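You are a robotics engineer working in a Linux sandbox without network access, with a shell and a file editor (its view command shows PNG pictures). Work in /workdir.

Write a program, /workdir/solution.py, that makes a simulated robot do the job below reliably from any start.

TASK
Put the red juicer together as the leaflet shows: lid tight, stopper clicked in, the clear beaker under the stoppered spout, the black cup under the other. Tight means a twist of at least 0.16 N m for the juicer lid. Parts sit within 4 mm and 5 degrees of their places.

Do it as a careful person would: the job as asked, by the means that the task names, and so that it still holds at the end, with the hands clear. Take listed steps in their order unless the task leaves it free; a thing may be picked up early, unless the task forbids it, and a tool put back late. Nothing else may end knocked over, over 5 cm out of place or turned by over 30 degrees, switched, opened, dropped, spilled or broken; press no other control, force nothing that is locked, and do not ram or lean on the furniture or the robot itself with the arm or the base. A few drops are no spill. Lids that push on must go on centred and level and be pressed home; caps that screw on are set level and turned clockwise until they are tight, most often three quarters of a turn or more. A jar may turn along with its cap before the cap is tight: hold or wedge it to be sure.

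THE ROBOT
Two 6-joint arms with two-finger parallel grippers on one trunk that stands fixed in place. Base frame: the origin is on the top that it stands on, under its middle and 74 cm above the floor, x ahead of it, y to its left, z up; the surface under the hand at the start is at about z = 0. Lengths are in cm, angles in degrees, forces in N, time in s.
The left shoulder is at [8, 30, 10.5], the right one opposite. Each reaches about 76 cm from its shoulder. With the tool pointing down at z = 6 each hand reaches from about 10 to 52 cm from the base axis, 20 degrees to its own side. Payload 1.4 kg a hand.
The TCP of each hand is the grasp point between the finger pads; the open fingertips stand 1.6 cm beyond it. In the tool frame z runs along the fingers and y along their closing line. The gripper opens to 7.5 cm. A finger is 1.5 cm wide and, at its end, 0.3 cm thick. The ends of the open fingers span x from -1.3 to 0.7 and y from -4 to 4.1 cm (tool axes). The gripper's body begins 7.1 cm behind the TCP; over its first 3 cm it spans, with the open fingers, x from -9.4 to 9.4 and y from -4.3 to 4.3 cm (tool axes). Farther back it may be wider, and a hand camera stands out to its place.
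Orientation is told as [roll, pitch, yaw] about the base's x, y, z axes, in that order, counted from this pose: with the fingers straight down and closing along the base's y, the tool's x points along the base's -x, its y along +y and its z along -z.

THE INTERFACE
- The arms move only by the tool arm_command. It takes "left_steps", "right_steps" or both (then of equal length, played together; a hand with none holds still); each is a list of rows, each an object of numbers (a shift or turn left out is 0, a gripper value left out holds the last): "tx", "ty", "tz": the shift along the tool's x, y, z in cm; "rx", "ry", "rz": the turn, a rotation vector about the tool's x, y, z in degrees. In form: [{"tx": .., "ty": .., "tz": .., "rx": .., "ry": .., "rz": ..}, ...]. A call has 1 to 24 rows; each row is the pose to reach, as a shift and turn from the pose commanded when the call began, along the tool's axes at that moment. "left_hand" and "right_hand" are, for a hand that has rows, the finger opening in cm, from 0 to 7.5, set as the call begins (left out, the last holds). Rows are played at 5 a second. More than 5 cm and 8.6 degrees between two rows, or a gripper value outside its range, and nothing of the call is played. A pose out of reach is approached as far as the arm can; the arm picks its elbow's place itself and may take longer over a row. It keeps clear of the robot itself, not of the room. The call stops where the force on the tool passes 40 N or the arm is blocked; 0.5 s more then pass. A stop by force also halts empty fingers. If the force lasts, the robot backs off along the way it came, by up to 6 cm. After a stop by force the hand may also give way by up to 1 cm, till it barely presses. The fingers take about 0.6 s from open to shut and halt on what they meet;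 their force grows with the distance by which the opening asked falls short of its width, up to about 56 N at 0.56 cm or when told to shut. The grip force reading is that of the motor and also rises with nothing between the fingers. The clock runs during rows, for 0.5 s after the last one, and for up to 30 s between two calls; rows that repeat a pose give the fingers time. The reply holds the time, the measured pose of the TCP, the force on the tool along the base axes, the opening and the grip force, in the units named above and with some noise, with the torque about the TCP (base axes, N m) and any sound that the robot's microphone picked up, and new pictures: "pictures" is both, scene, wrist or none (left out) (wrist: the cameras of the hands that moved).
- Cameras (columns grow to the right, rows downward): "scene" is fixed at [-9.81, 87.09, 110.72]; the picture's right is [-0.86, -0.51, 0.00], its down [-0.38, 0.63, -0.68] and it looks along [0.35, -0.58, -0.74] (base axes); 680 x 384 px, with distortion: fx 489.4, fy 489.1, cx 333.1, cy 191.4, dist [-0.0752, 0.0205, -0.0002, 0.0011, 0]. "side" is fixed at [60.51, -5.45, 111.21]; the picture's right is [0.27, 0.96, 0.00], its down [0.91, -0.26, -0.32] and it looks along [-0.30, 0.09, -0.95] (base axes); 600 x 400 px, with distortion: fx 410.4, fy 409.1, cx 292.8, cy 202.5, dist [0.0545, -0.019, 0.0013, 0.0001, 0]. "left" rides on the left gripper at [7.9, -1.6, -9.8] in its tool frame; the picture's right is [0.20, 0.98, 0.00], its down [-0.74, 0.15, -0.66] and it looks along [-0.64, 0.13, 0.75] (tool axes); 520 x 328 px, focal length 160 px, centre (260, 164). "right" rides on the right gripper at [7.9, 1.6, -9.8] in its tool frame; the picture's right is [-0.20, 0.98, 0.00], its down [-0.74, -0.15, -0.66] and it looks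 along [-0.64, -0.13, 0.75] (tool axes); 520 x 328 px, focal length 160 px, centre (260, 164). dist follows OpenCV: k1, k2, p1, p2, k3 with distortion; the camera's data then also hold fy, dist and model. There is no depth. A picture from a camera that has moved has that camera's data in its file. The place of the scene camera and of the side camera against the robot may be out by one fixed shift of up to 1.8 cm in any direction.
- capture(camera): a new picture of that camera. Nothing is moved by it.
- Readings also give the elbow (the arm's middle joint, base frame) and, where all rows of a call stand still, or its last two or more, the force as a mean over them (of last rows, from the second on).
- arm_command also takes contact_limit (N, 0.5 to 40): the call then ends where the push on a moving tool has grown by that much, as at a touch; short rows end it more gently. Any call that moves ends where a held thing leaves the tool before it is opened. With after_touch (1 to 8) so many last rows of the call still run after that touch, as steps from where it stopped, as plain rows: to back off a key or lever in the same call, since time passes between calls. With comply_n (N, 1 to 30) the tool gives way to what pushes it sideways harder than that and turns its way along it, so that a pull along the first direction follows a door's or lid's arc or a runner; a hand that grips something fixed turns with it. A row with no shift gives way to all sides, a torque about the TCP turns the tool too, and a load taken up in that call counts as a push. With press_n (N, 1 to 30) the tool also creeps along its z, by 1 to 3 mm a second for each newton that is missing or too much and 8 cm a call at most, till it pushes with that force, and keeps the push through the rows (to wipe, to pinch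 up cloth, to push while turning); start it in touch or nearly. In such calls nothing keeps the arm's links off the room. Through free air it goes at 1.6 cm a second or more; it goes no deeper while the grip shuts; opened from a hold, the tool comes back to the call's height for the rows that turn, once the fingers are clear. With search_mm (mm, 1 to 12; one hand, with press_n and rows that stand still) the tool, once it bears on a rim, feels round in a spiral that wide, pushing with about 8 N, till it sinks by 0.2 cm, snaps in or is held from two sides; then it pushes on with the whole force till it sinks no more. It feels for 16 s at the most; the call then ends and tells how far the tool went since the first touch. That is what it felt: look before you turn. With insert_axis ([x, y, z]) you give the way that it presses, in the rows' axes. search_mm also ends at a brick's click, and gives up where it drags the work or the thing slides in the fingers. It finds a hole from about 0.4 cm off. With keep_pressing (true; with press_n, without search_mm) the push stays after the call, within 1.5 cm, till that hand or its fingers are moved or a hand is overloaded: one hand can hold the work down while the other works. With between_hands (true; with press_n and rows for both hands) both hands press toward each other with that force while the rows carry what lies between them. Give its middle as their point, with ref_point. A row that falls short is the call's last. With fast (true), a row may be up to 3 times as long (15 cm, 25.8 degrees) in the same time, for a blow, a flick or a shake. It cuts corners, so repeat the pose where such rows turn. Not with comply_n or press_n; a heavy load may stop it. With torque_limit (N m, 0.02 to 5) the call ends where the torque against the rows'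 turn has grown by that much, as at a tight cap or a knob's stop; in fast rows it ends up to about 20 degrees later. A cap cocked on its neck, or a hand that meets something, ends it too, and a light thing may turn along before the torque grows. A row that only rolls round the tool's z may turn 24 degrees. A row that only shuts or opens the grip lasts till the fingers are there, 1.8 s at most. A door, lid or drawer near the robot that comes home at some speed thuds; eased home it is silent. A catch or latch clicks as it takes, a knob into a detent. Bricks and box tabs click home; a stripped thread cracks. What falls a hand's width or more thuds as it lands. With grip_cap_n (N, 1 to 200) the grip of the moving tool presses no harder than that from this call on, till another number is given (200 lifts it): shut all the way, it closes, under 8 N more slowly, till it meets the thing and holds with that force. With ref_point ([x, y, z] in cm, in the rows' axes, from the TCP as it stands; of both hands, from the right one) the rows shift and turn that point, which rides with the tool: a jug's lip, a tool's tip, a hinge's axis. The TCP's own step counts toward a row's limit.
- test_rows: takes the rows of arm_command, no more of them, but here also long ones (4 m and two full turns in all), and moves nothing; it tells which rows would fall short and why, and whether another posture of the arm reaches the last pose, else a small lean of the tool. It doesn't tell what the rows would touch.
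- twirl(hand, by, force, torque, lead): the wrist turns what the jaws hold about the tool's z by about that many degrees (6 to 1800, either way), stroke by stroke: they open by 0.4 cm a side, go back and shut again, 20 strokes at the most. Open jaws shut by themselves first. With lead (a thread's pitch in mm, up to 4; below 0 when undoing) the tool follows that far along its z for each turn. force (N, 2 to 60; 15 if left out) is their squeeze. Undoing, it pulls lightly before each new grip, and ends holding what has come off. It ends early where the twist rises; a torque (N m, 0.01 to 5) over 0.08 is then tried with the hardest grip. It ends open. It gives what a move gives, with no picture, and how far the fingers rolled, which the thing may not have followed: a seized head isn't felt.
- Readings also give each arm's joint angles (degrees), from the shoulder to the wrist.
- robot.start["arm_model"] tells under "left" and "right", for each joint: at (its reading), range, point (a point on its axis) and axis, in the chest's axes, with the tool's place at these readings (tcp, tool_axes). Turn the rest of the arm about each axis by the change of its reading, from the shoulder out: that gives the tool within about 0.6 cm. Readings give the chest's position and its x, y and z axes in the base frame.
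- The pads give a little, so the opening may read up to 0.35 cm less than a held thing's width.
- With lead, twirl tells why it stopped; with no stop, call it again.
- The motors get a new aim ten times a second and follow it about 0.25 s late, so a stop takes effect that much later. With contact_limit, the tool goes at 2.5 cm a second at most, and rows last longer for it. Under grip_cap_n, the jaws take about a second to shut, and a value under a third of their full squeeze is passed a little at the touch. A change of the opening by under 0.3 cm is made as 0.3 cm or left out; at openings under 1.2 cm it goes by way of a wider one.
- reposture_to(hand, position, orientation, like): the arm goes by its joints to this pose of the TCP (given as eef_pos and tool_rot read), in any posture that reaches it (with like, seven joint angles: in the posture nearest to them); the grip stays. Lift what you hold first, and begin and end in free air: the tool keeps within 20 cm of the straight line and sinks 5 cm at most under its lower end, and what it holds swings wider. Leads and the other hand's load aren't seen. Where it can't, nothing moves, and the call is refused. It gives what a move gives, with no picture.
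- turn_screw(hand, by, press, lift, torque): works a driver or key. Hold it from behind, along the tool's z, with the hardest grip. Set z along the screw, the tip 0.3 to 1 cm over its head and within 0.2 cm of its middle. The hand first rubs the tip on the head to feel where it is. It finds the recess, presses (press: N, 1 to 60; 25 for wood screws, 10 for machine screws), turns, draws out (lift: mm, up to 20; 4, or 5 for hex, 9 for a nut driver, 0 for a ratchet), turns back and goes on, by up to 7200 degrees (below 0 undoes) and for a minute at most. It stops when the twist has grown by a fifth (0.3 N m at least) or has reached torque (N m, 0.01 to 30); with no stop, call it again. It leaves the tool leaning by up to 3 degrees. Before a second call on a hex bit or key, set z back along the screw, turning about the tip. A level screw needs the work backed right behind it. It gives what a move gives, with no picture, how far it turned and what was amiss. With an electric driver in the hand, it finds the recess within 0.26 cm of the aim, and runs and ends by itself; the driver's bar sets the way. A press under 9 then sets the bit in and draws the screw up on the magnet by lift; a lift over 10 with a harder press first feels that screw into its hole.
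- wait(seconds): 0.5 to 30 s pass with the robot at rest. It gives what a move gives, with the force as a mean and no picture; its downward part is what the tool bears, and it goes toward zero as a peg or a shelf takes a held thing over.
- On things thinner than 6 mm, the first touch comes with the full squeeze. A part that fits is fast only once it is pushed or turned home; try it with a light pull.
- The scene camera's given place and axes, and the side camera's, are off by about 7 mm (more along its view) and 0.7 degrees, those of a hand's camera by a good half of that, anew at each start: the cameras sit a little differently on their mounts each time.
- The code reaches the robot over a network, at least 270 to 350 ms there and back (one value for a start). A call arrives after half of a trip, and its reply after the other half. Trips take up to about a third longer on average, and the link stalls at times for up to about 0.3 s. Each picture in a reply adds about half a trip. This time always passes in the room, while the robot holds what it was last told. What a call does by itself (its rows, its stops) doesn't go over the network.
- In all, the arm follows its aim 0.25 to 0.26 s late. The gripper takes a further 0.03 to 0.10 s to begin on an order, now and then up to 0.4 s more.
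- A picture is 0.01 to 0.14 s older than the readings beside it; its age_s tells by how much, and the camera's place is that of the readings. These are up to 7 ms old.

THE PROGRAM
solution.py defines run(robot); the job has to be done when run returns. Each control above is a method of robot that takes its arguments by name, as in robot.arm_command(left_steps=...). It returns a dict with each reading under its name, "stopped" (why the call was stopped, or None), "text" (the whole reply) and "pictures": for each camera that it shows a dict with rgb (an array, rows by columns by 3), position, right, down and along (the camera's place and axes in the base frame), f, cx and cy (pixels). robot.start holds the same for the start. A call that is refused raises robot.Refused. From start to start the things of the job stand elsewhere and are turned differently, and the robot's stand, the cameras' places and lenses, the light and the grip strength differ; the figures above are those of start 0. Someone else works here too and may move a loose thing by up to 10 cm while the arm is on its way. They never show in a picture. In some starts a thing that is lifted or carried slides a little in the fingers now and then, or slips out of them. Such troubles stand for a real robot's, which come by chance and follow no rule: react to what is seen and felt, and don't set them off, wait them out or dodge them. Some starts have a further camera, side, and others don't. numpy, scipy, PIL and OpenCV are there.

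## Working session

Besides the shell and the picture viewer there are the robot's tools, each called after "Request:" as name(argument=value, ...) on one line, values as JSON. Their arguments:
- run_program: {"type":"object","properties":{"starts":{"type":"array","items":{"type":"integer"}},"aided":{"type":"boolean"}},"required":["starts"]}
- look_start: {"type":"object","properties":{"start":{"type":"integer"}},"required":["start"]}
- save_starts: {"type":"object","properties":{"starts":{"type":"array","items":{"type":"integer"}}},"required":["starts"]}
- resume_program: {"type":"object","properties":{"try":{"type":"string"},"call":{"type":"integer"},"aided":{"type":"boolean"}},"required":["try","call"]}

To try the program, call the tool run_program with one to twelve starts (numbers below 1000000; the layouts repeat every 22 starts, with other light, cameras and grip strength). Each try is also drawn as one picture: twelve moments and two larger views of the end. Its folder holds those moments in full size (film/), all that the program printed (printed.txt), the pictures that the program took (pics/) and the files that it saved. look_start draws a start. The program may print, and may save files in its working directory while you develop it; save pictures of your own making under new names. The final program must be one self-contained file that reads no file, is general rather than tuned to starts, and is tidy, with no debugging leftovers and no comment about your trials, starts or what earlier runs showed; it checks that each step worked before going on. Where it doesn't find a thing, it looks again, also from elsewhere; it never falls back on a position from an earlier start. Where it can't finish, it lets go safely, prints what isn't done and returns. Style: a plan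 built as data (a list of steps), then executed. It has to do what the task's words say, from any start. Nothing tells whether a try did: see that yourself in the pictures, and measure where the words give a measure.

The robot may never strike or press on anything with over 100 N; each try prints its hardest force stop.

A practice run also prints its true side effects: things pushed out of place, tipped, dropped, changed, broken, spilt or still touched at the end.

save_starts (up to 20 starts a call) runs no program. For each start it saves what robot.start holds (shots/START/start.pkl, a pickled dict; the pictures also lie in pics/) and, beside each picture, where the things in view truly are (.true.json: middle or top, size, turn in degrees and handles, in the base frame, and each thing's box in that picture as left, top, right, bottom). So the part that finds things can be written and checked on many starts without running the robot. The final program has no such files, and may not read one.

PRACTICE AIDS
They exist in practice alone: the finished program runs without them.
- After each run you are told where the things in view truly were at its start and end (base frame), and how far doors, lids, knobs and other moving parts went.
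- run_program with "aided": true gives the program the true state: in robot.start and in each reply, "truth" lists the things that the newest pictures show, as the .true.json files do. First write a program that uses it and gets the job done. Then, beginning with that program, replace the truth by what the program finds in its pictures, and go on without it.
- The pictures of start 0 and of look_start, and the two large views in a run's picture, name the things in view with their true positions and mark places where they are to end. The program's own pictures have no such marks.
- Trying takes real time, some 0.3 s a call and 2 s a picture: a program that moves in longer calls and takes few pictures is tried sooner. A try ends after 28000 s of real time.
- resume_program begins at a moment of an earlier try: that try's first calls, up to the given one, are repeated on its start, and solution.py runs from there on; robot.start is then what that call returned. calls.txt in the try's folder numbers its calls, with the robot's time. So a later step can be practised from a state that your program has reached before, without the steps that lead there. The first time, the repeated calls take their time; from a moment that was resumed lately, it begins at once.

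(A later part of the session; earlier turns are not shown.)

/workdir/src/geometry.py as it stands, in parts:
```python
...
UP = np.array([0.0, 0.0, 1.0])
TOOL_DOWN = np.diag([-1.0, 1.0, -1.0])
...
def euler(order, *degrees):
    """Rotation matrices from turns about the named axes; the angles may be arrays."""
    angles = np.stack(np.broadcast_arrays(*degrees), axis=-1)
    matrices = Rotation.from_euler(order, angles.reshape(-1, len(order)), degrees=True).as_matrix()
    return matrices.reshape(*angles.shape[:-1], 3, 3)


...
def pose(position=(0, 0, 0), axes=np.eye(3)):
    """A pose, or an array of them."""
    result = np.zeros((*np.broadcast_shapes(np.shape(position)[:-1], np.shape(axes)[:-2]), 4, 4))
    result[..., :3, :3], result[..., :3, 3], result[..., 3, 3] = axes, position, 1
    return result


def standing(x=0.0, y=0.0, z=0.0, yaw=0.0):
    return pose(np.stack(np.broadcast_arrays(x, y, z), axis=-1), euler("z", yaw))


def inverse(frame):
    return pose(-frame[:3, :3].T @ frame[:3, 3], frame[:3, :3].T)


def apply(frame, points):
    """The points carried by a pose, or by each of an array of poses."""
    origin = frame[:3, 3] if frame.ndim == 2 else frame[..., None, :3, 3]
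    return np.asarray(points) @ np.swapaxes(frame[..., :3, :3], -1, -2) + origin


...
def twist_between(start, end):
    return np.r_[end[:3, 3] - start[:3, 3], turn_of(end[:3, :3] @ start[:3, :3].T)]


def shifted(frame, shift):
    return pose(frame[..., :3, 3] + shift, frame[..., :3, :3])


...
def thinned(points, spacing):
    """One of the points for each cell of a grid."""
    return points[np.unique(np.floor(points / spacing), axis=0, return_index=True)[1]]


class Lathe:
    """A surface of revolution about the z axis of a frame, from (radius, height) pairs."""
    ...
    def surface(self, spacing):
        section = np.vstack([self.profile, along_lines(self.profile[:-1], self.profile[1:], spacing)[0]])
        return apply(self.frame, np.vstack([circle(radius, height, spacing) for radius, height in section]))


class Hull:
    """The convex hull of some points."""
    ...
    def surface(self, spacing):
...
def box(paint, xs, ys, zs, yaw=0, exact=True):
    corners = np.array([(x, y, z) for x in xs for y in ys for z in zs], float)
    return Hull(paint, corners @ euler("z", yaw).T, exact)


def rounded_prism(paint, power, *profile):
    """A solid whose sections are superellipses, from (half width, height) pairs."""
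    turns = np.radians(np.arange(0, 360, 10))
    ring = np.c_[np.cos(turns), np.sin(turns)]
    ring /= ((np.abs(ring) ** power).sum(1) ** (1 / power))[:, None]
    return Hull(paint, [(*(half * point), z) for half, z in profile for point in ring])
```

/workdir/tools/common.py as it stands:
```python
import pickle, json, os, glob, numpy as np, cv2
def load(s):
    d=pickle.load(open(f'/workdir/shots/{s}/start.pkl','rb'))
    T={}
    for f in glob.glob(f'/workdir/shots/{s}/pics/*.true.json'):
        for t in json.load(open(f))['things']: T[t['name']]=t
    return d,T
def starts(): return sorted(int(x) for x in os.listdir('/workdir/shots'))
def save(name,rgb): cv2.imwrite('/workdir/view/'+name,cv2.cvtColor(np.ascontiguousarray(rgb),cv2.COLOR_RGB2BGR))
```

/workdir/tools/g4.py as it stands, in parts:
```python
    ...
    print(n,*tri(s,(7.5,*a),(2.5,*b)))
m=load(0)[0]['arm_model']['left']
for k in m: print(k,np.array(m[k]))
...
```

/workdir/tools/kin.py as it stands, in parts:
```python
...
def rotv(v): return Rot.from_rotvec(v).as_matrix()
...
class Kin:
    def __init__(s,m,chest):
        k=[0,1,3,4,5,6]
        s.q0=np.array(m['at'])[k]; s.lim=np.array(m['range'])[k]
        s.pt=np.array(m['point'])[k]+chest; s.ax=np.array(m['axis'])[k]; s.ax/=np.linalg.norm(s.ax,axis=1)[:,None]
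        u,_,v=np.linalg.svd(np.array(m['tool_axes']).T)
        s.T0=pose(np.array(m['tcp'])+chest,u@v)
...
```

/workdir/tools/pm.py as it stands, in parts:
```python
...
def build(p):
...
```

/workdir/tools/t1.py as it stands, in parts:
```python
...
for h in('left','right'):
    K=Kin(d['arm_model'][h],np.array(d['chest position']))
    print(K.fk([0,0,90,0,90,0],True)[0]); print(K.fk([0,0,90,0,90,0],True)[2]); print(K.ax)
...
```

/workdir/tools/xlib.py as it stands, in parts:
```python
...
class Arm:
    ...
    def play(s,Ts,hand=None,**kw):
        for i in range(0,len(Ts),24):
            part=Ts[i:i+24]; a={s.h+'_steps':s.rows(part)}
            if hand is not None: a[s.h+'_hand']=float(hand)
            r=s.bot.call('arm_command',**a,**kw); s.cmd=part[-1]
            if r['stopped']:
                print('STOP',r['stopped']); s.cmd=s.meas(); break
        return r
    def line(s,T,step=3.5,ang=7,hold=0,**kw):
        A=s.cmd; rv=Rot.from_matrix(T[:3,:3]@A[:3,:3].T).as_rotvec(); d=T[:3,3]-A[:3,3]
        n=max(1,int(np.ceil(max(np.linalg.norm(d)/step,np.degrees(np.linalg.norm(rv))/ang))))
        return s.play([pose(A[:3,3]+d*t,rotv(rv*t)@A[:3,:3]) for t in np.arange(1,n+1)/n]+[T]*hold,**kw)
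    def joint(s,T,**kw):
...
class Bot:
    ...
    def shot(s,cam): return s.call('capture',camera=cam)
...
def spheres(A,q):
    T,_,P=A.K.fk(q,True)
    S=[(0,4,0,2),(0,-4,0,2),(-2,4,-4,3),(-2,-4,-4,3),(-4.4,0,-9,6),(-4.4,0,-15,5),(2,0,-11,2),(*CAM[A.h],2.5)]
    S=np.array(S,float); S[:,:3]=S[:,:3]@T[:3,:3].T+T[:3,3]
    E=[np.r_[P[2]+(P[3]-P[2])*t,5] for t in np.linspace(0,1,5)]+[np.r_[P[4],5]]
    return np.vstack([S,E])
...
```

View /workdir/view/a.png

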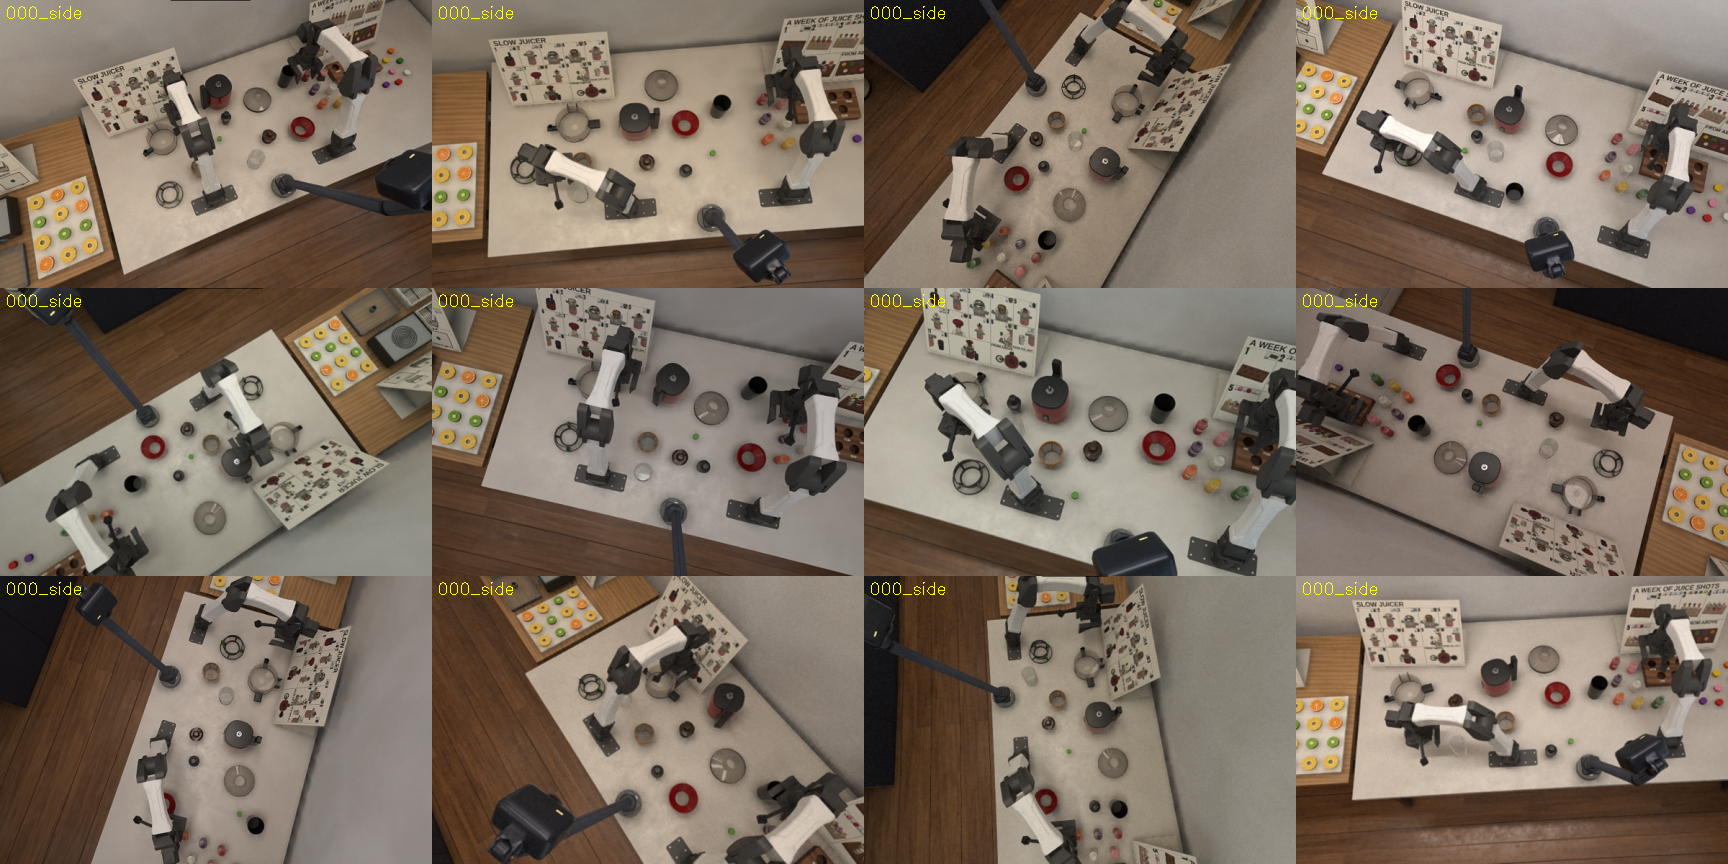

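```bash
cd /workdir/src; cat > parts.py <<'E'
from dataclasses import dataclass
from scipy.spatial import cKDTree
from geometry import *
# --- cut ---

# ----------------------------------------------------------------------------------------
# The juicer's parts.  Each has its origin on its axis, at its foot.  On the base and the
# drum the post and its fork lie along +y, the juice spout along -x, the pulp spout along +x.
# ----------------------------------------------------------------------------------------

# Paints: red, green and blue as shares of the table's brightness, and opacity.
BLACK, BROWN = (0.26, 0.27, 0.28, 1), (0.30, 0.24, 0.22, 1)
RED, ORANGE, GREEN = (0.58, 0.13, 0.14, 1), (0.80, 0.50, 0.17, 1), (0.38, 0.65, 0.22, 1)
STEEL, MESH = (0.70, 0.72, 0.75, 1), (0.75, 0.75, 0.75, 1)
SMOKE, FROST = (0.70, 0.68, 0.66, 0.14), (0.85, 0.92, 0.95, 0.25)


@dataclass
class Grip:
    """A pinch across a knob (radius 0) or across the wall of a rim."""
    radius: float
    height: float
    width: float
    opening: float
    depth: float            # from the fingertips back to the pinched point
    force: float = 40.0

    def poses(self, headings, tilt):
        """Tool poses in the part's frame; a rim is pinched on either side of the heading."""
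        axes = euler("y", -tilt) @ TOOL_DOWN
        sides = (-self.radius, self.radius) if self.radius else (0.0,)
        return np.concatenate([standing(yaw=headings) @ pose((0, side, self.height), axes)
                               @ pose((0.1, 0, self.depth - FINGERTIP)) for side in sides])


class Part:
    """A shape to recognise and keep clear of; its look repeats every `period` degrees (0: round)."""

    def __init__(self, solids, grip=None, period=0):
        self.solids, self.grip, self.period = solids, grip, period
        points = thinned(np.vstack([solid.surface(0.15) for solid in solids]), 0.2)
        self.tree, self.skin = cKDTree(points), thinned(points, 1.4)
        self.height, self.radius = points[:, 2].max(), np.hypot(*points[:, :2].T).max()
        self.middle = UP * self.height / 2
        self.span = np.linalg.norm(points - self.middle, axis=1).max()


def ring(paint, inner, outer, bottom, top):
    return Lathe(paint, (inner, bottom), (outer, bottom), (outer, top), (inner, top), (inner, bottom))


def slab(paint, yaw, thickness, *section):
    """A plate that stands along a radius, from (radius, height) pairs."""
    corners = [(radius, side * thickness / 2, height) for radius, height in section for side in (-1, 1)]
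    return Hull(paint, corners @ euler("z", yaw).T)


FINGERTIP = 1.6
SOCKET = (-9.22, 0.0, 3.54)
PARTS = {
    "base": Part([
        rounded_prism(RED, 2.53, (5.95, 0), (6.15, 3), (6.15, 7), (5.89, 11.17)),
        rounded_prism(BLACK, 2.53, (5.89, 11.17), (5.85, 12.26), (5.65, 12.46), (2, 12.73)),
        Hull(BLACK, [(side * x, y, z) for side in (-1, 1) for x, y, z in
                     [(x, y, z) for x, y in ((1.19, 7.11), (1.42, 7.34), (1.42, 9.04), (1.19, 9.27))
                      for z in (0, 17.5)] + [(1.02, 7.51, 17.96), (1.02, 8.87, 17.96)]]),
        box(BLACK, (-1.12, 1.12), (5.5, 7.3), (0, 11.9)),
        box(BLACK, (-1.1, 1.1), (-6.39, -6), (2.54, 6.5)),
        Lathe(STEEL, (1.28, 12.86), (0.5, 12.96)),
        Lathe(STEEL, (0.5, 13), (0.5, 14.8), (0, 15.3), exact=False)], period=360),
    "drum": Part([
        ring(BLACK, 6.39, 6.54, 0, 0.74),
        Lathe(SMOKE, (6.39, 0.7), (6.39, 7.45)),
        Lathe(SMOKE, (6.15, 0.3), (6.15, 7.45), exact=False),
        Lathe(BLACK, (0, 6.2), (1.08, 6.2), (1.08, 10.78), (0, 10.78),
              frame=pose((0, 0, 1.16), euler("y", -90))),
        Lathe(BLACK, (1.04, 2), (1.04, SOCKET[2]), (0, SOCKET[2]), frame=standing(SOCKET[0])),
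        box(BLACK, (6.2, 10.36), (-1.61, 1.61), (0.19, 2.17)),
        box(BLACK, (1.59, 2.0), (6.1, 8.58), (0.31, 4.4)),
        box(BLACK, (-2.0, -1.59), (6.1, 8.58), (0.31, 4.4))],
        Grip(6.28, 6.5, 0.25, 2.4, 1.4, 200), period=360),
    "wiper": Part([
        ring(BLACK, 5.53, 5.96, 0, 0.42), ring(BLACK, 3.07, 3.7, 0, 0.5), ring(BLACK, 4.24, 4.59, 3.8, 4.95),
        *(box(BLACK, (3.1, 5.6), (-0.3, 0.3), (0, 0.42), yaw) for yaw in range(45, 360, 90)),
        *(slab(BLACK, yaw, 0.57, (3.51, 0.5), (3.84, 0.5), (4.29, 3.9), (4.62, 3.9)) for yaw in range(45, 360, 90)),
        *(slab(GREEN, yaw, 0.3, (4.17, 0.4), (5.94, 0.4), (5.94, 3.5), (4.5, 4.2)) for yaw in (45, 225))],
        Grip(4.42, 4.55, 0.35, 2.0, 0.7, 200), period=180),
    "strainer": Part([
        Lathe(ORANGE, (3.75, 4.54), (4.06, 4.54), (4.1, 6.28), (3.85, 6.28), (3.75, 4.54)),
        Lathe(ORANGE, (2.67, 0), (2.95, 0), (3.05, 0.77), (2.82, 0.77), (2.67, 0)),
        Lathe(MESH, (2.75, 0.7), (3.85, 4.55), exact=False)],
        Grip(3.96, 5.85, 0.25, 2.0, 0.7, 200)),
    "auger": Part([
        Lathe(BROWN, (0, 0), (2.34, 0), (3.13, 5.06), (1.09, 6), (1.06, 7.28), (0, 7.28))],
        Grip(0, 6.85, 2.15, 4.5, 0.8)),
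    "lid": Part([
        ring(BLACK, 6.8, 6.93, 0, 1.21),
        Lathe(SMOKE, (6.7, 0), (6.7, 1.25), (2.49, 2), exact=False),
        Lathe(SMOKE, (2.49, 2), (2.49, 7.41)),
        Lathe(SMOKE, (2.25, 2), (2.25, 7.41), exact=False),
        Lathe(SMOKE, (2.49, 5), (2.9, 5), exact=False)],
        Grip(0, 6.3, 5.0, 7.5, 1.2)),
    "hopper": Part([
        Lathe(RED, (2.7, 0), (2.87, 0), (2.87, 2.05), (5.38, 3.93), (5.5, 5.1), (5.3, 5.1), (5.2, 4.0),
              (2.6, 2.1), (2.7, 0))],
        Grip(5.37, 4.75, 0.2, 1.8, 0.7, 200)),
    "pusher": Part([
        Lathe(BLACK, (0, 0), (1.9, 0), (2.09, 5.01), (2.43, 5.01), (2.43, 5.48), (1.32, 5.48), (1.26, 8.84),
              (0, 8.84))],
        Grip(0, 7.6, 2.55, 5.0, 1.3)),
    "stopper": Part([
        Lathe(GREEN, (0, 0), (0.65, 0), (0.65, 1.19), (1.15, 1.19), (1.15, 2.42), (0, 2.42))],
        Grip(0, 1.95, 2.3, 4.5, 0.7, 200)),
    "beaker": Part([
        Lathe(FROST, (0, 0), (3.03, 0), (3.52, 10.5))],
        Grip(3.38, 9.7, 0.2, 2.0, 1.2, 30)),
    "cup": Part([
        Lathe(BLACK, (0, 0), (2.95, 0), (3.49, 10.47), (3.3, 10.47))],
        Grip(3.38, 9.7, 0.2, 2.0, 1.2, 30)),
}
E
cat > kinematics.py <<'E'
from parts import *
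# --- cut ---

# ----------------------------------------------------------------------------------------
# The arms' build.  Joint angles are in degrees, six to an arm, from the shoulder out.
# ----------------------------------------------------------------------------------------

SIDES = {"left": 1, "right": -1}
JOINTS = [0, 1, 3, 4, 5, 6]         # the readings list a seventh joint, which is locked

# A finger in tool axes, with y counted outward from its pad: two convex pieces.
FINGER = (
    [(0.3, 0, 1.6), (0.3, 0.28, 1.6), (-0.7, 0, 1.6), (-0.7, 0.28, 1.6),
     (0.3, 0, -1.2), (0.3, 0.7, -1.2), (-2.9, 0.1, -1.2), (-2.9, 0.4, -1.2)],
    [(0.3, 0, -1.2), (0.3, 0.7, -1.2), (-2.9, 0.1, -1.2), (-2.9, 0.4, -1.2), (0.3, 2.45, -5.1),
     (0.3, 0.5, -6.8), (0.3, 2.55, -6.8), (-8.8, 0.35, -6.6), (-8.8, 2.55, -6.8)])
HAND_CAMERA = np.array([7.9, -1.6, -9.85])


def beads(start, end, radius):
    """Spheres (x, y, z, radius) that stand in for a rod."""
    count = int(np.linalg.norm(np.subtract(end, start)) / radius) + 2
    return np.c_[np.linspace(start, end, count), np.full(count, radius)]


def carried(frames, spheres):
    points = apply(frames, spheres[:, :3])
    return np.concatenate([points, np.broadcast_to(spheres[:, 3:], (*points.shape[:-1], 1))], axis=-1)


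FINGER_SPHERES = np.vstack([
    beads((0.16, 0.14, 1.46), (-0.56, 0.14, 1.46), 0.15), beads((0.1, 0.17, 1.1), (-0.05, 0.33, -1.2), 0.3)[1:],
    beads((-0.6, 0.16, 1.2), (-2.6, 0.25, -1.3), 0.25), beads((-0.6, 0.25, 0.2), (-1.3, 0.3, -1.3), 0.3),
    beads((-0.1, 0.4, -1.5), (-0.15, 2.0, -5.1), 0.45), beads((-0.15, 0.55, -2.2), (-0.15, 0.9, -6.2), 0.45),
    beads((-2.8, 0.5, -1.9), (-8.2, 0.9, -6.2), 0.55), beads((-1.3, 0.6, -2.2), (-2.0, 1.3, -5.0), 0.7),
    beads((-0.7, 1.6, -5.9), (-7.8, 1.6, -6.4), 1.1)])
PALM_SPHERES = np.vstack(
    [beads((x, -3.2, -8.2), (x, 3.2, -8.2), 1.8) for x in (-1.3, -4.4, -7.5)]
    + [beads((-4.4, 0, -11), (-4.4, 0, -17), 3.5)])
MAST_SPHERES = np.vstack([beads((0, 0, 0), (0, 0, 1), 5.8), beads((0, 0, 6), (-11, 0, 37), 3.5),
                          beads((-11, 0, 37), (-10, 0, 62), 5)])


class Chain:
    """An arm's kinematics: a turntable, three parallel hinges, a sideways hinge and a roll."""

    def __init__(self, side, start):
        model = start["arm_model"][side]
        chest = pose(start["chest position"], np.transpose(start["chest axes"]))
        angles = np.radians(model["at"])[JOINTS]
        points = apply(chest, model["point"])[JOINTS]
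        roll_axis = chest[:3, :3] @ model["axis"][-1]
        wrist = points[5] + roll_axis * ((points[4] - points[5]) @ roll_axis)
        self.limits, self.foot = np.array(model["range"], float)[JOINTS], points[0] * (1, 1, 0)
        self.wrist = np.array(model["tool_axes"]) @ (chest[:3, :3].T @ (wrist - chest[:3, 3]) - model["tcp"])
        # In the arm's upright plane a point is the complex number reach + i * height.
        knots = (np.vstack([points[1:4], wrist]) - self.foot) @ (np.cos(angles[0]), -np.sin(angles[0]), 1j)
        self.shoulder, self.links = knots[0], np.diff(knots) * np.exp(1j * np.cumsum(angles[1:4]))
        camera = HAND_CAMERA * (1, SIDES[side], 1)
        self.palm = np.vstack([PALM_SPHERES, beads((-1, 0, -12), camera, 1.0), np.r_[camera, 2.1]])
        self.column = np.vstack([beads(self.foot + 3 * UP, self.foot + 10 * UP, 5.0),
                                 beads(self.foot - (0, 8, 2.5), self.foot + (0, 8, -2.5), 4.5)])

    def forward(self, joints):
        """The tool's pose, and the places of shoulder, elbow, forearm's end and wrist."""
        joints = np.asarray(joints, float)
        pitches = np.cumsum(joints[..., 1:4], axis=-1)
        plane = self.shoulder + np.cumsum(self.links * np.exp(-1j * np.radians(pitches)), axis=-1)
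        plane = np.insert(plane, 0, self.shoulder, axis=-1)
        heading = euler("z", -joints[..., 0])
        knots = self.foot + plane.real[..., None] * heading[..., None, :, 0] + plane.imag[..., None] * UP
        axes = heading @ euler("YXZ", pitches[..., 2] - 180, joints[..., 4] - 90, joints[..., 5]) @ TOOL_DOWN
        return pose(knots[..., 3, :] - axes @ self.wrist, axes), knots

    def solve(self, tools):
        """The joints for tool poses; out of reach, the elbow comes out straight."""
        wrist = tools[..., :3, 3] + tools[..., :3, :3] @ self.wrist - self.foot
        heading = np.degrees(np.arctan2(wrist[..., 1], wrist[..., 0]))
        turn = euler("z", -heading) @ tools[..., :3, :3] @ TOOL_DOWN
        pitch = np.pi + np.arctan2(turn[..., 0, 2], turn[..., 2, 2])
        lean = np.pi / 2 - np.arcsin(np.clip(turn[..., 1, 2], -1, 1))
        roll = np.arctan2(turn[..., 1, 0], turn[..., 1, 1])
        span = (np.hypot(wrist[..., 0], wrist[..., 1]) + 1j * wrist[..., 2]
                - self.shoulder - self.links[2] * np.exp(-1j * pitch))
        upper, fore = np.abs(self.links[:2])
        bend = np.arccos(np.clip((np.abs(span) ** 2 - upper ** 2 - fore ** 2) / (2 * upper * fore), -1, 1))
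        elbow = bend + np.angle(self.links[1] / self.links[0])
        shoulder = np.angle((self.links[0] + self.links[1] * np.exp(-1j * elbow)) / span)
        angles = np.degrees([shoulder, elbow, pitch - shoulder - elbow, lean, roll])
        return np.stack([-heading, *angles], axis=-1)

    def leeway(self, joints):
        """Degrees left to the nearest joint limit or awkward posture."""
        room = np.minimum(joints - self.limits[:, 0], self.limits[:, 1] - joints)
        wrist = self.forward(joints)[1][..., 3, :2] - self.foot[:2]
        awkward = [(joints[..., 2] - 25) / 2, room[..., 4] - 10, 3 * (np.linalg.norm(wrist, axis=-1) - 7)]
        return np.minimum(room.min(-1), np.min(awkward, axis=0))

    def axes(self, joints):
        """A point on each joint's axis, and the axis."""
        tool, knots = self.forward(joints)
        heading = euler("z", -joints[0])
        sideways = heading @ euler("y", joints[1:4].sum() - 180)[:, 0]
        return (np.vstack([self.foot, knots, knots[3]]),
                np.array([-UP, *[heading[:, 1]] * 3, sideways, -tool[:3, 2]]))

    def hand_spheres(self, tools, opening):
        finger = FINGER_SPHERES + (0, opening / 2, 0, 0)
        return carried(tools, np.vstack([finger, finger * (1, -1, 1, 1), self.palm]))

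    def link_spheres(self, joints):
        knots = self.forward(joints)[1]
        motor = knots[..., 3, :] + 4 * euler("ZY", -joints[..., 0], joints[..., 1:4].sum(-1) - 180)[..., 0]
        points = np.concatenate([np.linspace(knots[..., 0, :], knots[..., 1, :], 6, axis=-2)[..., 1:, :],
                                 np.linspace(knots[..., 1, :], knots[..., 2, :], 7, axis=-2),
                                 motor[..., None, :]], axis=-2)
        radii = np.broadcast_to([4.5] * 4 + [6, 6.5, 6.5] + [4.8] * 5 + [4.2], points.shape[:-1])
        return np.concatenate([points, radii[..., None]], axis=-1)
E
python - <<'E'
import sys,time; sys.path[:0]=['/workdir/src','/workdir/tools']
t=time.time()
from kinematics import *
print(time.time()-t,{k:(len(p.tree.data),len(p.skin)) for k,p in PARTS.items()},len(FINGER_SPHERES),len(PALM_SPHERES))
import pickle,kin
np.set_printoptions(precision=2,suppress=True,linewidth=170)
for run,s in(('006_start0',0),('006_start8',8)):
  st=pickle.load(open(f'/workdir/shots/{s}/start.pkl','rb'));L=pickle.load(open(f'/workdir/runs/{run}/log.pkl','rb'))
  for h in('left','right'):
    c=Chain(h,st);R=[r for n,k,r,a,b in L if 'left_eef_pos' in r];q=np.array([r[h+'_joint angles'] for r in R])[:,JOINTS];T=np.array([kin.pose(r[h+'_eef_pos'],kin.rpy(r[h+'_tool_rot'])) for r in R])
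    F,_=c.forward(q);e=np.array([twist_between(a,b) for a,b in zip(F,T)]);print(np.abs(e[:,:3]).max(0),np.degrees(np.abs(e[:,3:]).max(0)),np.abs(c.solve(T)-q).max(0),np.abs(c.solve(F)-q).max(),c.wrist,c.links,c.link_spheres(q).shape,c.hand_spheres(F,3).shape)
E
```

```text
0.8218770027160645 {'base': (30403, 605), 'drum': (19593, 322), 'wiper': (6289, 172), 'strainer': (5622, 116), 'auger': (3866, 84), 'lid': (10934, 166), 'hopper': (7839, 124), 'pusher': (3395, 62), 'stopper': (542, 8), 'beaker': (6432, 164), 'cup': (6395, 164)} 83 18
[0.05 0.06 0.06] [0.11 0.11 0.08] [0.15 0.11 0.12 0.12 0.15 0.17] 6.394884621840902e-14 [ -4.4    0.01 -16.63] [-0.01+26.4j  -6.  +24.51j  0.01 +7.4j ] (49, 13, 4) (49, 196, 4)
[ 0.07 64.96  0.06] [ 89.23   0.12 163.83] [139.43   0.11   0.16   0.17 110.98 170.74] 1.2079226507921703e-13 [ -4.41  -0.   -16.63] [ 0.  +26.4j  -6.  +24.49j -0.01 +7.4j ] (49, 13, 4) (49, 196, 4)
[0.04 0.05 0.06] [0.09 0.11 0.12] [0.07 0.13 0.16 0.15 0.09 0.09] 5.684341886080802e-14 [ -4.4    0.   -16.63] [-0.+26.41j -6.+24.5j  -0. +7.4j ] (46, 13, 4) (46, 196, 4)
[ 0.06 47.81  0.08] [ 86.26   0.12 172.12] [119.18   0.12   0.31   0.17  96.01 205.21] 5.684341886080802e-14 [ -4.4   -0.01 -16.62] [-0.+26.4j -6.+24.5j -0. +7.4j] (46, 13, 4) (46, 196, 4)
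```

```bash
cd /workdir/tools; python - <<'E'
from common import *
np.set_printoptions(precision=2,suppress=True,linewidth=170)
for s in (0,5):
  m=load(s)[0]['arm_model']['right']
  for k in('at','range','axis'): print(k,np.array(m[k]).T)
E
```

```text
at [ 0.37 26.64  0.   73.31 81.87 89.66  0.42]
range [[-148.  -88.    0.    2.  -88.    2. -118.]
 [ 173.  118.    0.  175.   88.  178.  118.]]
axis [[ 0.   -0.01  0.   -0.01 -0.01 -1.   -0.03]
 [ 0.    1.    0.    1.    1.   -0.01  0.01]
 [ 1.    0.    0.    0.    0.    0.03 -1.  ]]
at [-62.23  21.34   0.    80.79  76.89  90.8  -62.  ]
range [[-148.  -88.    0.    2.  -88.    2. -118.]
 [ 173.  118.    0.  175.   88.  178.  118.]]
axis [[ 0.    0.88  0.    0.88  0.88 -0.47 -0.  ]
 [ 0.    0.47  0.    0.47  0.47  0.88 -0.02]
 [ 1.    0.    0.    0.    0.   -0.02 -1.  ]]
```

```bash
cd /workdir/src; python - <<'E'
s=open('kinematics.py').read()
s=s.replace('''        angles = np.radians(model["at"])[JOINTS]
''','''        self.mirror = np.array([SIDES[side], 1, 1, 1, SIDES[side], SIDES[side]])
        angles = np.radians(self.joints(model["at"]))
''')
s=s.replace('''        self.limits, self.foot = np.array(model["range"], float)[JOINTS], points[0] * (1, 1, 0)
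''','''        self.limits = np.sort(self.joints(np.transpose(model["range"])).T)
        self.foot = points[0] * (1, 1, 0)
''')
s=s.replace('''    def forward(self, joints):''','''    def joints(self, reading):
        """Joint angles as read, with those of the right arm counted like those of the left."""
        middle = np.array([0, 0, 0, 0, 90, 0])
        return middle + self.mirror * (np.asarray(reading)[..., JOINTS] - middle)

    def forward(self, joints):''')
open('kinematics.py','w').write(s)
E
cat > planning.py <<'E'
from scipy.sparse.csgraph import dijkstra
from kinematics import *
# --- cut ---

# ----------------------------------------------------------------------------------------
# Free space, paths and the choice of grips.
# ----------------------------------------------------------------------------------------

FAR = 3.0                           # clearances are told up to here
HEADINGS = np.arange(0, 360, 10.0)
TILTS = np.arange(10, 81, 5.0)


class Failure(Exception):
    """A step did not work out."""


def gaps(tree, points, radii):
    return tree.query(points, distance_upper_bound=FAR + radii.max())[0] - radii


class Space:
    """What one arm has to keep clear of: the table, parts, clutter, the mast and the other arm."""

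    def __init__(self, chain, parts, clutter, other_arm):
        self.chain, self.parts, self.clutter = chain, parts, clutter
        self.robot = np.vstack([MAST_SPHERES, other_arm])

    def gaps_to_things(self, spheres):
        points, radii = spheres[..., :3], spheres[..., 3]
        room = np.full(radii.shape, FAR)
        for name, frame in self.parts.items():
            part, local = PARTS[name], apply(inverse(frame), points)
            near = ((np.hypot(local[..., 0], local[..., 1]) < part.radius + FAR + radii)
                    & (np.abs(local[..., 2] - part.height / 2) < part.height / 2 + FAR + radii))
            if near.any():
                room[near] = np.minimum(room[near], gaps(part.tree, local[near], radii[near]))
        return np.minimum(room, gaps(self.clutter, points, radii + 1.5))

    def clearance(self, joints, opening, load=None):
        """The narrowest gap for each posture; load is a held part's name and pose in the tool."""
        tools = self.chain.forward(joints)[0]
        hand = self.chain.hand_spheres(tools, opening)
        if load:
            skin = apply(load[1], PARTS[load[0]].skin)
            hand = np.concatenate([hand, carried(tools, np.c_[skin, np.full(len(skin), 0.4)])], axis=1)
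        spheres = np.concatenate([hand, self.chain.link_spheres(joints)], axis=1)
        room = np.minimum(self.gaps_to_things(spheres), spheres[..., 2] - spheres[..., 3]).min(1)
        for mine, theirs in ((spheres, self.robot), (hand, self.chain.column)):
            flat = mine.reshape(-1, 4)
            apart = (cdist(flat[:, :3], theirs[:, :3]) - theirs[:, 3]).min(1) - flat[:, 3]
            room = np.minimum(room, apart.reshape(len(mine), -1).min(1))
        return room

    def strain(self, tools, opening, least=0.2, load=None):
        """How cramped each series of tool poses is for the arm; infinite where it cannot be played."""
        joints = self.chain.solve(tools)
        leeway = self.chain.leeway(joints).min(1)
        cost = np.where(leeway > 4, (np.maximum(30 - leeway, 0) / 12) ** 2, np.inf)
        room = np.full(len(tools), FAR)
        for postures in np.swapaxes(joints, 0, 1):
            live = np.isfinite(cost) & (room > least)
            if live.any():
                room[live] = np.minimum(room[live], self.clearance(postures[live], opening, load))
        return np.where(room > least, cost + 1.5 / np.maximum(room + 0.1, 0.1), np.inf)

    def path(self, start, goal, opening, load=None, margin=2.5):
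        """Postures that lead from start to goal along straight lines of the joints, or None."""
        ends = np.array([start, goal])
        tips, rooms = self.chain.forward(ends)[0][:, :3, 3], self.clearance(ends, opening, load)

        def free(postures):
            away = cdist(self.chain.forward(postures)[0][:, :3, 3], tips)
            needed = np.minimum(margin, (rooms - 0.25 + 0.15 * away).min(1))
            return ((self.clearance(postures, opening, load) > needed)
                    & (self.chain.leeway(postures) > min(3, self.chain.leeway(ends).min() - 1)))

        def passable(a, b):
            return free(np.linspace(a, b, int(np.abs(a - b).max() / 2) + 3)[1:-1]).all()

        if passable(start, goal):
            return ends
        random = np.random.default_rng(0)
        spread = random.normal(size=(400, 6)) * (25, 25, 25, 25, 15, 25) * random.uniform(0.2, 1.3, (400, 1))
        nodes = start + np.clip(random.uniform(-0.3, 1.3, (400, 1)), 0, 1) * (goal - start) + spread
        nodes = np.vstack([ends, nodes[free(nodes)]])
        lengths, tried = cdist(nodes, nodes) ** 1.1 + 20, {(0, 1): False}
        while len(tried) < 500:
            for (a, b), clear in tried.items():
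                lengths[a, b] = lengths[b, a] = lengths[a, b] if clear else 0
            before, route = dijkstra(lengths, indices=1, return_predecessors=True)[1], [0]
            while route[-1] > 1 or len(route) == 1:
                route.append(before[route[-1]])
            if route[-1] < 0:
                break
            legs = [tuple(sorted(leg)) for leg in zip(route, route[1:])]
            if all(tried.get(leg) or tried.setdefault(leg, passable(*nodes[list(leg)])) for leg in legs):
                return nodes[route]
        return None


def stroke_of(tools, way, count=3):
    """For each tool pose, poses along a straight way that begins at it."""
    return shifted(tools[:, None], np.linspace(0, 1, count)[:, None] * way)


def fitting_turns(name):
    """The turns about its own axis that leave a part as it was."""
    return np.arange(0, 360, PARTS[name].period or HEADINGS[1])
E
sed -i 's/^from scipy.sparse.csgraph import dijkstra/from scipy.sparse.csgraph import dijkstra\nfrom scipy.spatial.distance import cdist/' planning.py
cat > ../tools/dev.py <<'E'
import sys; sys.path.insert(0,'/workdir/src')
import pickle,json,glob,os,time,cv2,numpy as np
np.set_printoptions(precision=2,suppress=True,linewidth=170)
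from geometry import *
NAMES={'juicer base':'base','juicer drum':'drum','wiper frame':'wiper','juicer strainer':'strainer','auger':'auger','hopper':'hopper','pusher':'pusher','juice beaker':'beaker','pulp cup':'cup','juicer lid':'lid','spout stopper':'stopper'}
OFF={'base':(0,1.43),'drum':(-.23,1.09)}
def load(s):
    d=pickle.load(open(f'/workdir/shots/{s}/start.pkl','rb'));T={}
    for f in glob.glob(f'/workdir/shots/{s}/pics/*.true.json'):
        for t in json.load(open(f))['things']: T[t['name']]=t
    return d,T
def save(name,rgb): cv2.imwrite('/workdir/view/'+name,cv2.cvtColor(np.ascontiguousarray(rgb),cv2.COLOR_RGB2BGR))
def true_poses(truth,tilt=3):
    return {NAMES[t['name']]:standing(*t['centre'][:2],t['foot_top_z'][0],t['yaw'])@standing(*-np.array(OFF.get(NAMES[t['name']],(0.,0.)))) for t in truth if t['name'] in NAMES and t['tilt']<tilt}
def true_clutter(truth):
    from parts import circle
    P=[[500,0,0]];D=None
    for t in truth:
        if 'bottle' in t['name']: P+=[np.r_[t['centre'][:2],z] for z in range(0,9,2)]
        if t['name']=='leaflet': D=t['centre'][1]
    if D is not None: P+=[(52.3+z*.5,D+y,z) for y in range(-20,21,2) for z in range(0,27,2)]
    return np.array(P,float)
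E
cat > ../tools/feas.py <<'E'
from dev import *
from planning import *
SE=dict(drum=((0,0,12.6),(0,0,6.5),0),wiper=((0,0,12.9),(0,0,8.4),.8),strainer=((0,0,13),(0,0,8.3),0),auger=((0,0,13.2),(0,0,8.1),0),lid=((0,0,19.2),(0,0,2.6),0),hopper=((0,0,24.2),(0,0,3.6),0),pusher=((0,0,21.6),(0,0,8.7),0),stopper=((-9.22,0,14.95),(0,0,2.5),0),beaker=((-11.3,0,0),(-4,0,.7),0),cup=((11,0,0),(4,0,.7),0))
PARK=lambda s:np.array([-45*s,-45,130,35,90,0.])
for s in map(int,sys.argv[1:]):
    t0=time.time();d,T=load(s);P=true_poses(T.values());cl=cKDTree(true_clutter(T.values()));C={h:Chain(h,d) for h in SIDES};out=[]
    def body(h): q=PARK(SIDES[h]);c=C[h];return np.vstack([c.link_spheres(q),carried(c.forward(q)[0],c.palm),c.column])
    for n,(p,way,drop) in SE.items():
        G=P['base']@standing(*p);g=PARTS[n].grip;way=P['base'][:3,:3]@way;best=(np.inf,);bp=bq=(np.inf,)
        for h in SIDES:
            o='left' if h=='right' else 'right';S=Space(C[h],P,cl,body(o));S2=Space(C[h],{k:v for k,v in P.items() if k!=n},cl,body(o))
            for t in TILTS:
                gs=g.poses(HEADINGS,t)
                a=S.strain(stroke_of(P[n]@gs,UP*5),g.opening,.3).reshape(-1,len(HEADINGS));b=S2.strain(stroke_of(shifted(G@gs,UP*drop),way-UP*drop),g.width+1,.15).reshape(a.shape)
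                k=len(fitting_turns(n));b2=np.tile(b.reshape(len(b),k,-1).min(1),k);c=a+b2
                if c.min()<best[0]: best=(c.min(),h[0],t)
                if a.min()<bp[0]: bp=(a.min(),h[0],t)
                if b.min()<bq[0]: bq=(b.min(),h[0],t)
        f=lambda b:'%.0f%s%.0f'%b if len(b)>1 else 'XX'
        out.append(n[:3]+' '+(f(best) if len(best)>1 else '[%s>%s]'%(f(bp),f(bq))));P[n]=G
    print(s,' '.join(out),'%.0fs'%(time.time()-t0),flush=True)
E
cd ../tools; rm -f geometry.py; (python feas.py 0 2 4 6 8 10 12 14 16 18 20 > /tmp/f0 &  python feas.py 1 3 5 7 9 11 13 15 17 19 21 > /tmp/f1; wait); sort -n /tmp/f0 /tmp/f1
```

```text
0 dru 3l60 wip [2l25>XX] str 6r50 aug 3r60 lid 2r65 hop 5r60 pus 4r70 sto 6l50 bea 3l45 cup 3r40 15s
1 dru [2l30>0l50] wip [2l20>XX] str 5l50 aug 3r60 lid 2r65 hop 3l60 pus 3l70 sto 5r35 bea 3r45 cup [2r40>1l75] 19s
2 dru 6l60 wip [2l35>XX] str 8l50 aug 3l65 lid 2l65 hop 4l60 pus 4l70 sto 3l45 bea 3r45 cup [2r40>1l80] 13s
3 dru 2l45 wip 13l30 str 5l50 aug 4l45 lid 2l50 hop 3l60 pus 3l60 sto [1l25>XX] bea [2l35>3l70] cup 4r50 15s
4 dru 3l60 wip [2l45>XX] str 8r55 aug 3l70 lid 2r65 hop 5l60 pus 6l70 sto [1r25>XX] bea 9r60 cup 3r40 15s
5 dru 2r55 wip [2r40>XX] str 5r50 aug 5l70 lid 2r65 hop 4r60 pus 4r65 sto 5l50 bea 3l45 cup 3r40 15s
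6 dru 4l60 wip [2l30>XX] str 6r50 aug 3l65 lid 2r65 hop 3l60 pus 3r70 sto 3l45 bea 3l45 cup 5r55 19s
7 dru [2l45>0l45] wip 10l30 str 5l50 aug 3l50 lid 2l65 hop 3l60 pus 3l60 sto 7l50 bea 3l40 cup 3r50 11s
8 dru 2r55 wip [2l30>XX] str 5r50 aug 3r60 lid 2r65 hop 4r60 pus 4r65 sto [1r25>2l70] bea 3l45 cup 3r40 17s
9 dru 2l45 wip 10l30 str 5l50 aug 3l55 lid 2l65 hop 3l60 pus 2l65 sto 5l45 bea 3l45 cup 3r40 12s
10 dru [2l30>0l55] wip [2l40>XX] str 6l50 aug 3l60 lid 2l60 hop 3l60 pus 3l70 sto 4r45 bea 3r45 cup [2r40>1l75] 14s
11 dru [2l35>0l45] wip 10l30 str 6l45 aug 3l55 lid 2l65 hop 3l60 pus 9l55 sto 10l50 bea 3l45 cup 3l45 11s
12 dru 2l45 wip 12l30 str 6l50 aug 3l55 lid 2l65 hop 3l60 pus 2l65 sto 3l45 bea 3l45 cup 3r40 12s
13 dru 2l45 wip 15l30 str 6l50 aug 3l55 lid 2l65 hop 3l55 pus 3l60 sto 5l45 bea 3l45 cup 3l40 11s
14 dru 2l45 wip 11l30 str 6l45 aug 3r70 lid 2l50 hop 3l60 pus 3l60 sto [1l25>9r80] bea 3l55 cup 3r40 12s
15 dru 2r50 wip 13r30 str 5r50 aug 3l70 lid 2r65 hop 3r55 pus 5r60 sto 9r50 bea 3l45 cup 3r45 17s
16 dru 6l60 wip [2l30>XX] str 8l50 aug 3l65 lid 2l65 hop 5l60 pus 6l70 sto [1r25>5r80] bea [2l30>1r75] cup 6r55 11s
17 dru [2l30>0l60] wip [2l25>XX] str 6l50 aug 3l65 lid 2r65 hop 4l60 pus 4l70 sto 3r45 bea 3r45 cup 10r55 19s
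18 dru [2l30>0l70] wip [2l40>XX] str 6r50 aug 3r60 lid 2r65 hop 4r60 pus 6l70 sto 4r45 bea 3r45 cup 4r50 13s
19 dru 2r50 wip [2r50>9r30] str 5r50 aug 3r55 lid 2r65 hop 3r55 pus 3r65 sto 6l50 bea 3l45 cup 3r40 18s
20 dru 2l45 wip 12l30 str 7l45 aug 3l60 lid 2l65 hop 3l60 pus 7l55 sto [1l25>XX] bea 5l60 cup 4l30 12s
21 dru [2l35>0l45] wip [2l35>8l30] str 6l50 aug 3r70 lid 2l65 hop 3l60 pus 2l65 sto 5r50 bea 3l50 cup 3l40 14s
```

```bash
cd /workdir; cat > solution.py <<'E'
import sys,os
sys.path.insert(0,'/workdir/tools')
from xlib import *
def run(robot):
    b=Bot(robot);L,R=b.left,b.right
    def show(tag,r):
        t=[t for t in r.get('truth',[]) if t['name']=='juicer base']
        print(tag,r['stopped'],r['left_eef_pos'],r['left_tool_rot'],'cmd',L.cmd[:3,3],'F',r['left_force'],r['left_moment'],r['left_grip_width'],r['left_grip_force'],[(x['centre'],x['yaw'],x['tilt']) for x in t])
    L.line(pose(L.cmd[:3,3]+[0,0,6],L.cmd[:3,:3]@rotv([0,np.radians(-25),0])))
    r=b.shot('side');t=[t for t in r['truth'] if t['name']=='juicer base'][0]
    y=np.radians(t['yaw']);ey=np.array([-np.sin(y),np.cos(y),0]);c=np.r_[t['centre'][:2],0]-1.43*ey;p=c+8.2*ey;az=t['yaw']+180
    L.joint(tool([30,40,26],20,45))
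    L.joint(tool(p+[-3,0,23],az,40))
    show('above',L.line(tool(p+[0,0,22],az,40),hold=2,pictures='both'))
    show('down',L.line(tool(p+[0,0,15.8],az,40),hold=2))
    show('shut',L.play([L.cmd]*5,hand=0,pictures='scene'))
    T0=L.cmd.copy()
    for dz in (0.5,1,2,3):
        show('lift%s'%dz,L.line(pose(T0[:3,3]+[0,0,dz],T0[:3,:3]),hold=3,pictures='scene'))
    show('back',L.line(T0,hold=3,pictures='scene'))
    rot=lambda a:pose(c,rotv([0,0,np.radians(a)]))@pose(-c,np.eye(3))
    for a in (0,15,30):
        show('turn',L.play([rot(a+k*3)@T0 for k in range(1,6)]+[rot(a+15)@T0]*2,pictures='scene'))
    show('drag',L.line(pose(L.cmd[:3,3]+[-4,-5,0],L.cmd[:3,:3]),step=.7,hold=2,pictures='scene'))
    show('open',L.play([L.cmd]*5,hand=7))
    show('up',L.line(pose(L.cmd[:3,3]+[-3,-3,6],L.cmd[:3,:3]),hold=2,pictures='both'))
    print(b.last['text'])
E
```

```text
(no output)
```

Request:
run_program(starts=[20], aided=true)

```text
start 20: the program ran to its end; ended at 37 s after 18 calls; force stops 0; side effects: none; picture: runs/008_start20/film.png
truly, at the start (base frame, cm): juicer base middle [40.4, 33.8, 9.0], turned -160.0 degrees; juicer drum middle [38.2, 73.5, 3.8], turned -75.0 degrees; wiper frame middle [19.6, 68.7, 2.5], turned -90.0 degrees; juicer strainer middle [20.5, 32.3, 3.2], turned -131.0 degrees; auger middle [30.8, 52.7, 3.7], turned -180.0 degrees; hopper middle [31.9, 9.7, 2.6], turned 68.0 degrees; pusher middle [7.1, 14.8, 4.5], turned 17.0 degrees; juice beaker middle [10.3, 51.2, 5.3], turned 169.0 degrees; pulp cup middle [33.1, -7.0, 5.3], turned 56.0 degrees; juicer lid middle [51.0, 13.4, 3.8], turned 4.0 degrees; spout stopper middle [11.5, 5.9, 1.3], turned 10.0 degrees; melon shot bottle middle [43.0, -24.2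, 4.1], turned -113.0 degrees; coconut shot bottle middle [34.0, -24.0, 4.1], turned -117.0 degrees; beet shot bottle middle [37.0, -16.5, 4.1], turned -121.0 degrees; berry shot bottle middle [45.5, -17.0, 4.1], turned -80.0 degrees; week rack middle [41.0, -42.0, 1.5], turned -90.0 degrees
truly, at the end (base frame, cm): juicer base middle [41.7, 31.1, 9.0], turned -125.0 degrees; juicer drum middle [38.2, 73.5, 3.8], turned -75.0 degrees; wiper frame middle [19.6, 68.7, 2.5], turned -90.0 degrees; juicer strainer middle [20.5, 32.3, 3.2], turned -131.0 degrees; auger middle [30.8, 52.7, 3.7], turned -180.0 degrees; hopper middle [31.9, 9.7, 2.6], turned 68.0 degrees; pusher middle [7.1, 14.8, 4.5], turned 17.0 degrees; juice beaker middle [10.3, 51.2, 5.3], turned 169.0 degrees; pulp cup middle [33.1, -7.0, 5.3], turned 56.0 degrees; juicer lid middle [51.0, 13.4, 3.8], turned 4.0 degrees; spout stopper middle [11.5, 5.9, 1.3], turned 10.0 degrees; melon shot bottle middle [43.0, -24.2, 4.1], turned -113.0 degrees; coconut shot bottle middle [34.0, -24.0, 4.1], turned -117.0 degrees; beet shot bottle middle [37.0, -16.5, 4.1], turned -121.0 degrees; berry shot bottle middle [45.5, -17.0, 4.1], turned -80.0 degrees; week rack middle [41.0, -42.0, 1.5], turned -90.0 degrees
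-0.25, -0.36, 0.17] 2.2 56.9 [([40.4, 33.8, 9.0], -160.0, 0)]
lift1 None [42.88, 27.39, 14.69] [0.0, -38.8, 21.1] cmd [42.72 27.44 16.8 ] F [-4.7, 1.0, -0.4] [-0.37, -0.67, 0.08] 2.2 57.0 [([40.4, 33.8, 9.0], -160.0, 0)]
lift2 None [42.96, 27.29, 14.73] [-0.3, -37.5, 21.2] cmd [42.72 27.44 17.8 ] F [-3.3, 1.6, -3.0] [-0.34, -0.84, 0.09] 2.2 57.2 [([40.4, 33.8, 9.0], -160.0, 0)]
lift3 None [42.95, 27.28, 14.83] [0.0, -36.2, 21.2] cmd [42.72 27.44 18.8 ] F [-2.1, 1.8, -7.8] [-0.62, -0.93, 0.05] 2.2 56.4 [([40.4, 33.8, 9.0], -159.0, 0)]
back None [42.87, 27.35, 14.68] [-0.9, -38.8, 21.6] cmd [42.72 27.44 15.8 ] F [0.6, -0.3, 8.3] [-0.1, 0.67, 0.24] 2.2 56.9 [([40.4, 33.8, 9.0], -159.0, 0)]
turn None [44.47, 27.3, 14.59] [-1.7, -38.2, 35.3] cmd [44.61 28.43 15.8 ] F [-6.7, -2.5, 6.2] [-0.01, -0.37, 0.19] 2.2 57.0 [([40.5, 32.9, 9.0], -147.0, 0)]
turn None [46.27, 27.7, 14.58] [-2.5, -37.1, 48.8] cmd [46.19 29.87 15.8 ] F [-5.0, -5.2, 6.8] [0.2, -0.12, 0.17] 2.2 57.2 [([41.1, 32.1, 9.1], -133.0, 1)]
turn None [48.21, 28.84, 14.49] [-3.4, -36.9, 64.0] cmd [47.34 31.68 15.8 ] F [-2.4, -8.4, 5.9] [0.24, 0.01, 0.14] 2.2 57.0 [([42.0, 31.7, 9.1], -118.0, 1)]
drag None [47.07, 27.49, 15.05] [-6.2, -45.0, 68.7] cmd [43.34 26.68 15.8 ] F [10.0, 3.7, 6.1] [0.17, 0.68, -0.49] 2.2 56.5 [([41.4, 31.2, 9.5], -115.0, 5)]
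open None [47.93, 25.93, 14.79] [-13.3, -42.0, 75.0] cmd [43.34 26.68 15.8 ] F [7.8, -0.5, 2.6] [0.03, -0.07, -0.19] 6.96 0.1 [([41.8, 31.3, 9.0], -123.0, 0)]
up None [41.36, 24.39, 17.77] [2.8, -39.3, 63.3] cmd [40.34 23.68 21.8 ] F [2.3, -1.4, 0.9] [0.01, -0.06, 0.02] 7.0 0.1 [([41.7, 31.1, 9.0], -125.0, 0)]
time_s: 36.4
left_eef_pos: [41.36, 24.39, 17.77]
left_tool_rot: [2.8, -39.3, 63.3]
left_force: [2.3, -1.4, 0.9]
left_moment: [0.01, -0.06, 0.02]
left_grip_width: 7.0
left_grip_force: 0.1
left_joint angles: [20.6, 18.3, 0.0, 73.5, 86.9, 129.4, 84.4]
left_elbow: [15.6, 26.41, 35.6]
left hand out of reach, approached as far as the arm can: row 3 (row 3: joint 4 at its end (1 is at the shoulder); short by 1.4 cm and 0.0 degrees)
right_eef_pos: [39.82, -29.67, 12.09]
right_tool_rot: [0.3, 1.5, -0.1]
right_force: [0.4, 1.1, 0.6]
right_moment: [0.0, 0.01, -0.01]
right_grip_width: 7.49
right_grip_force: 0.0
right_joint angles: [0.4, 26.3, 0.0, 73.3, 81.9, 89.7, 0.5]
right_elbow: [19.71, -29.9, 34.19]
left joints allow a turn about the tool's z of: [10.0, -30.0]
chest position: [0.0, -0.01, 10.51]
chest axes: [[1.0, 0.0, 0.0], [0.0, 1.0, 0.0], [0.0, 0.0, 1.0]]
```

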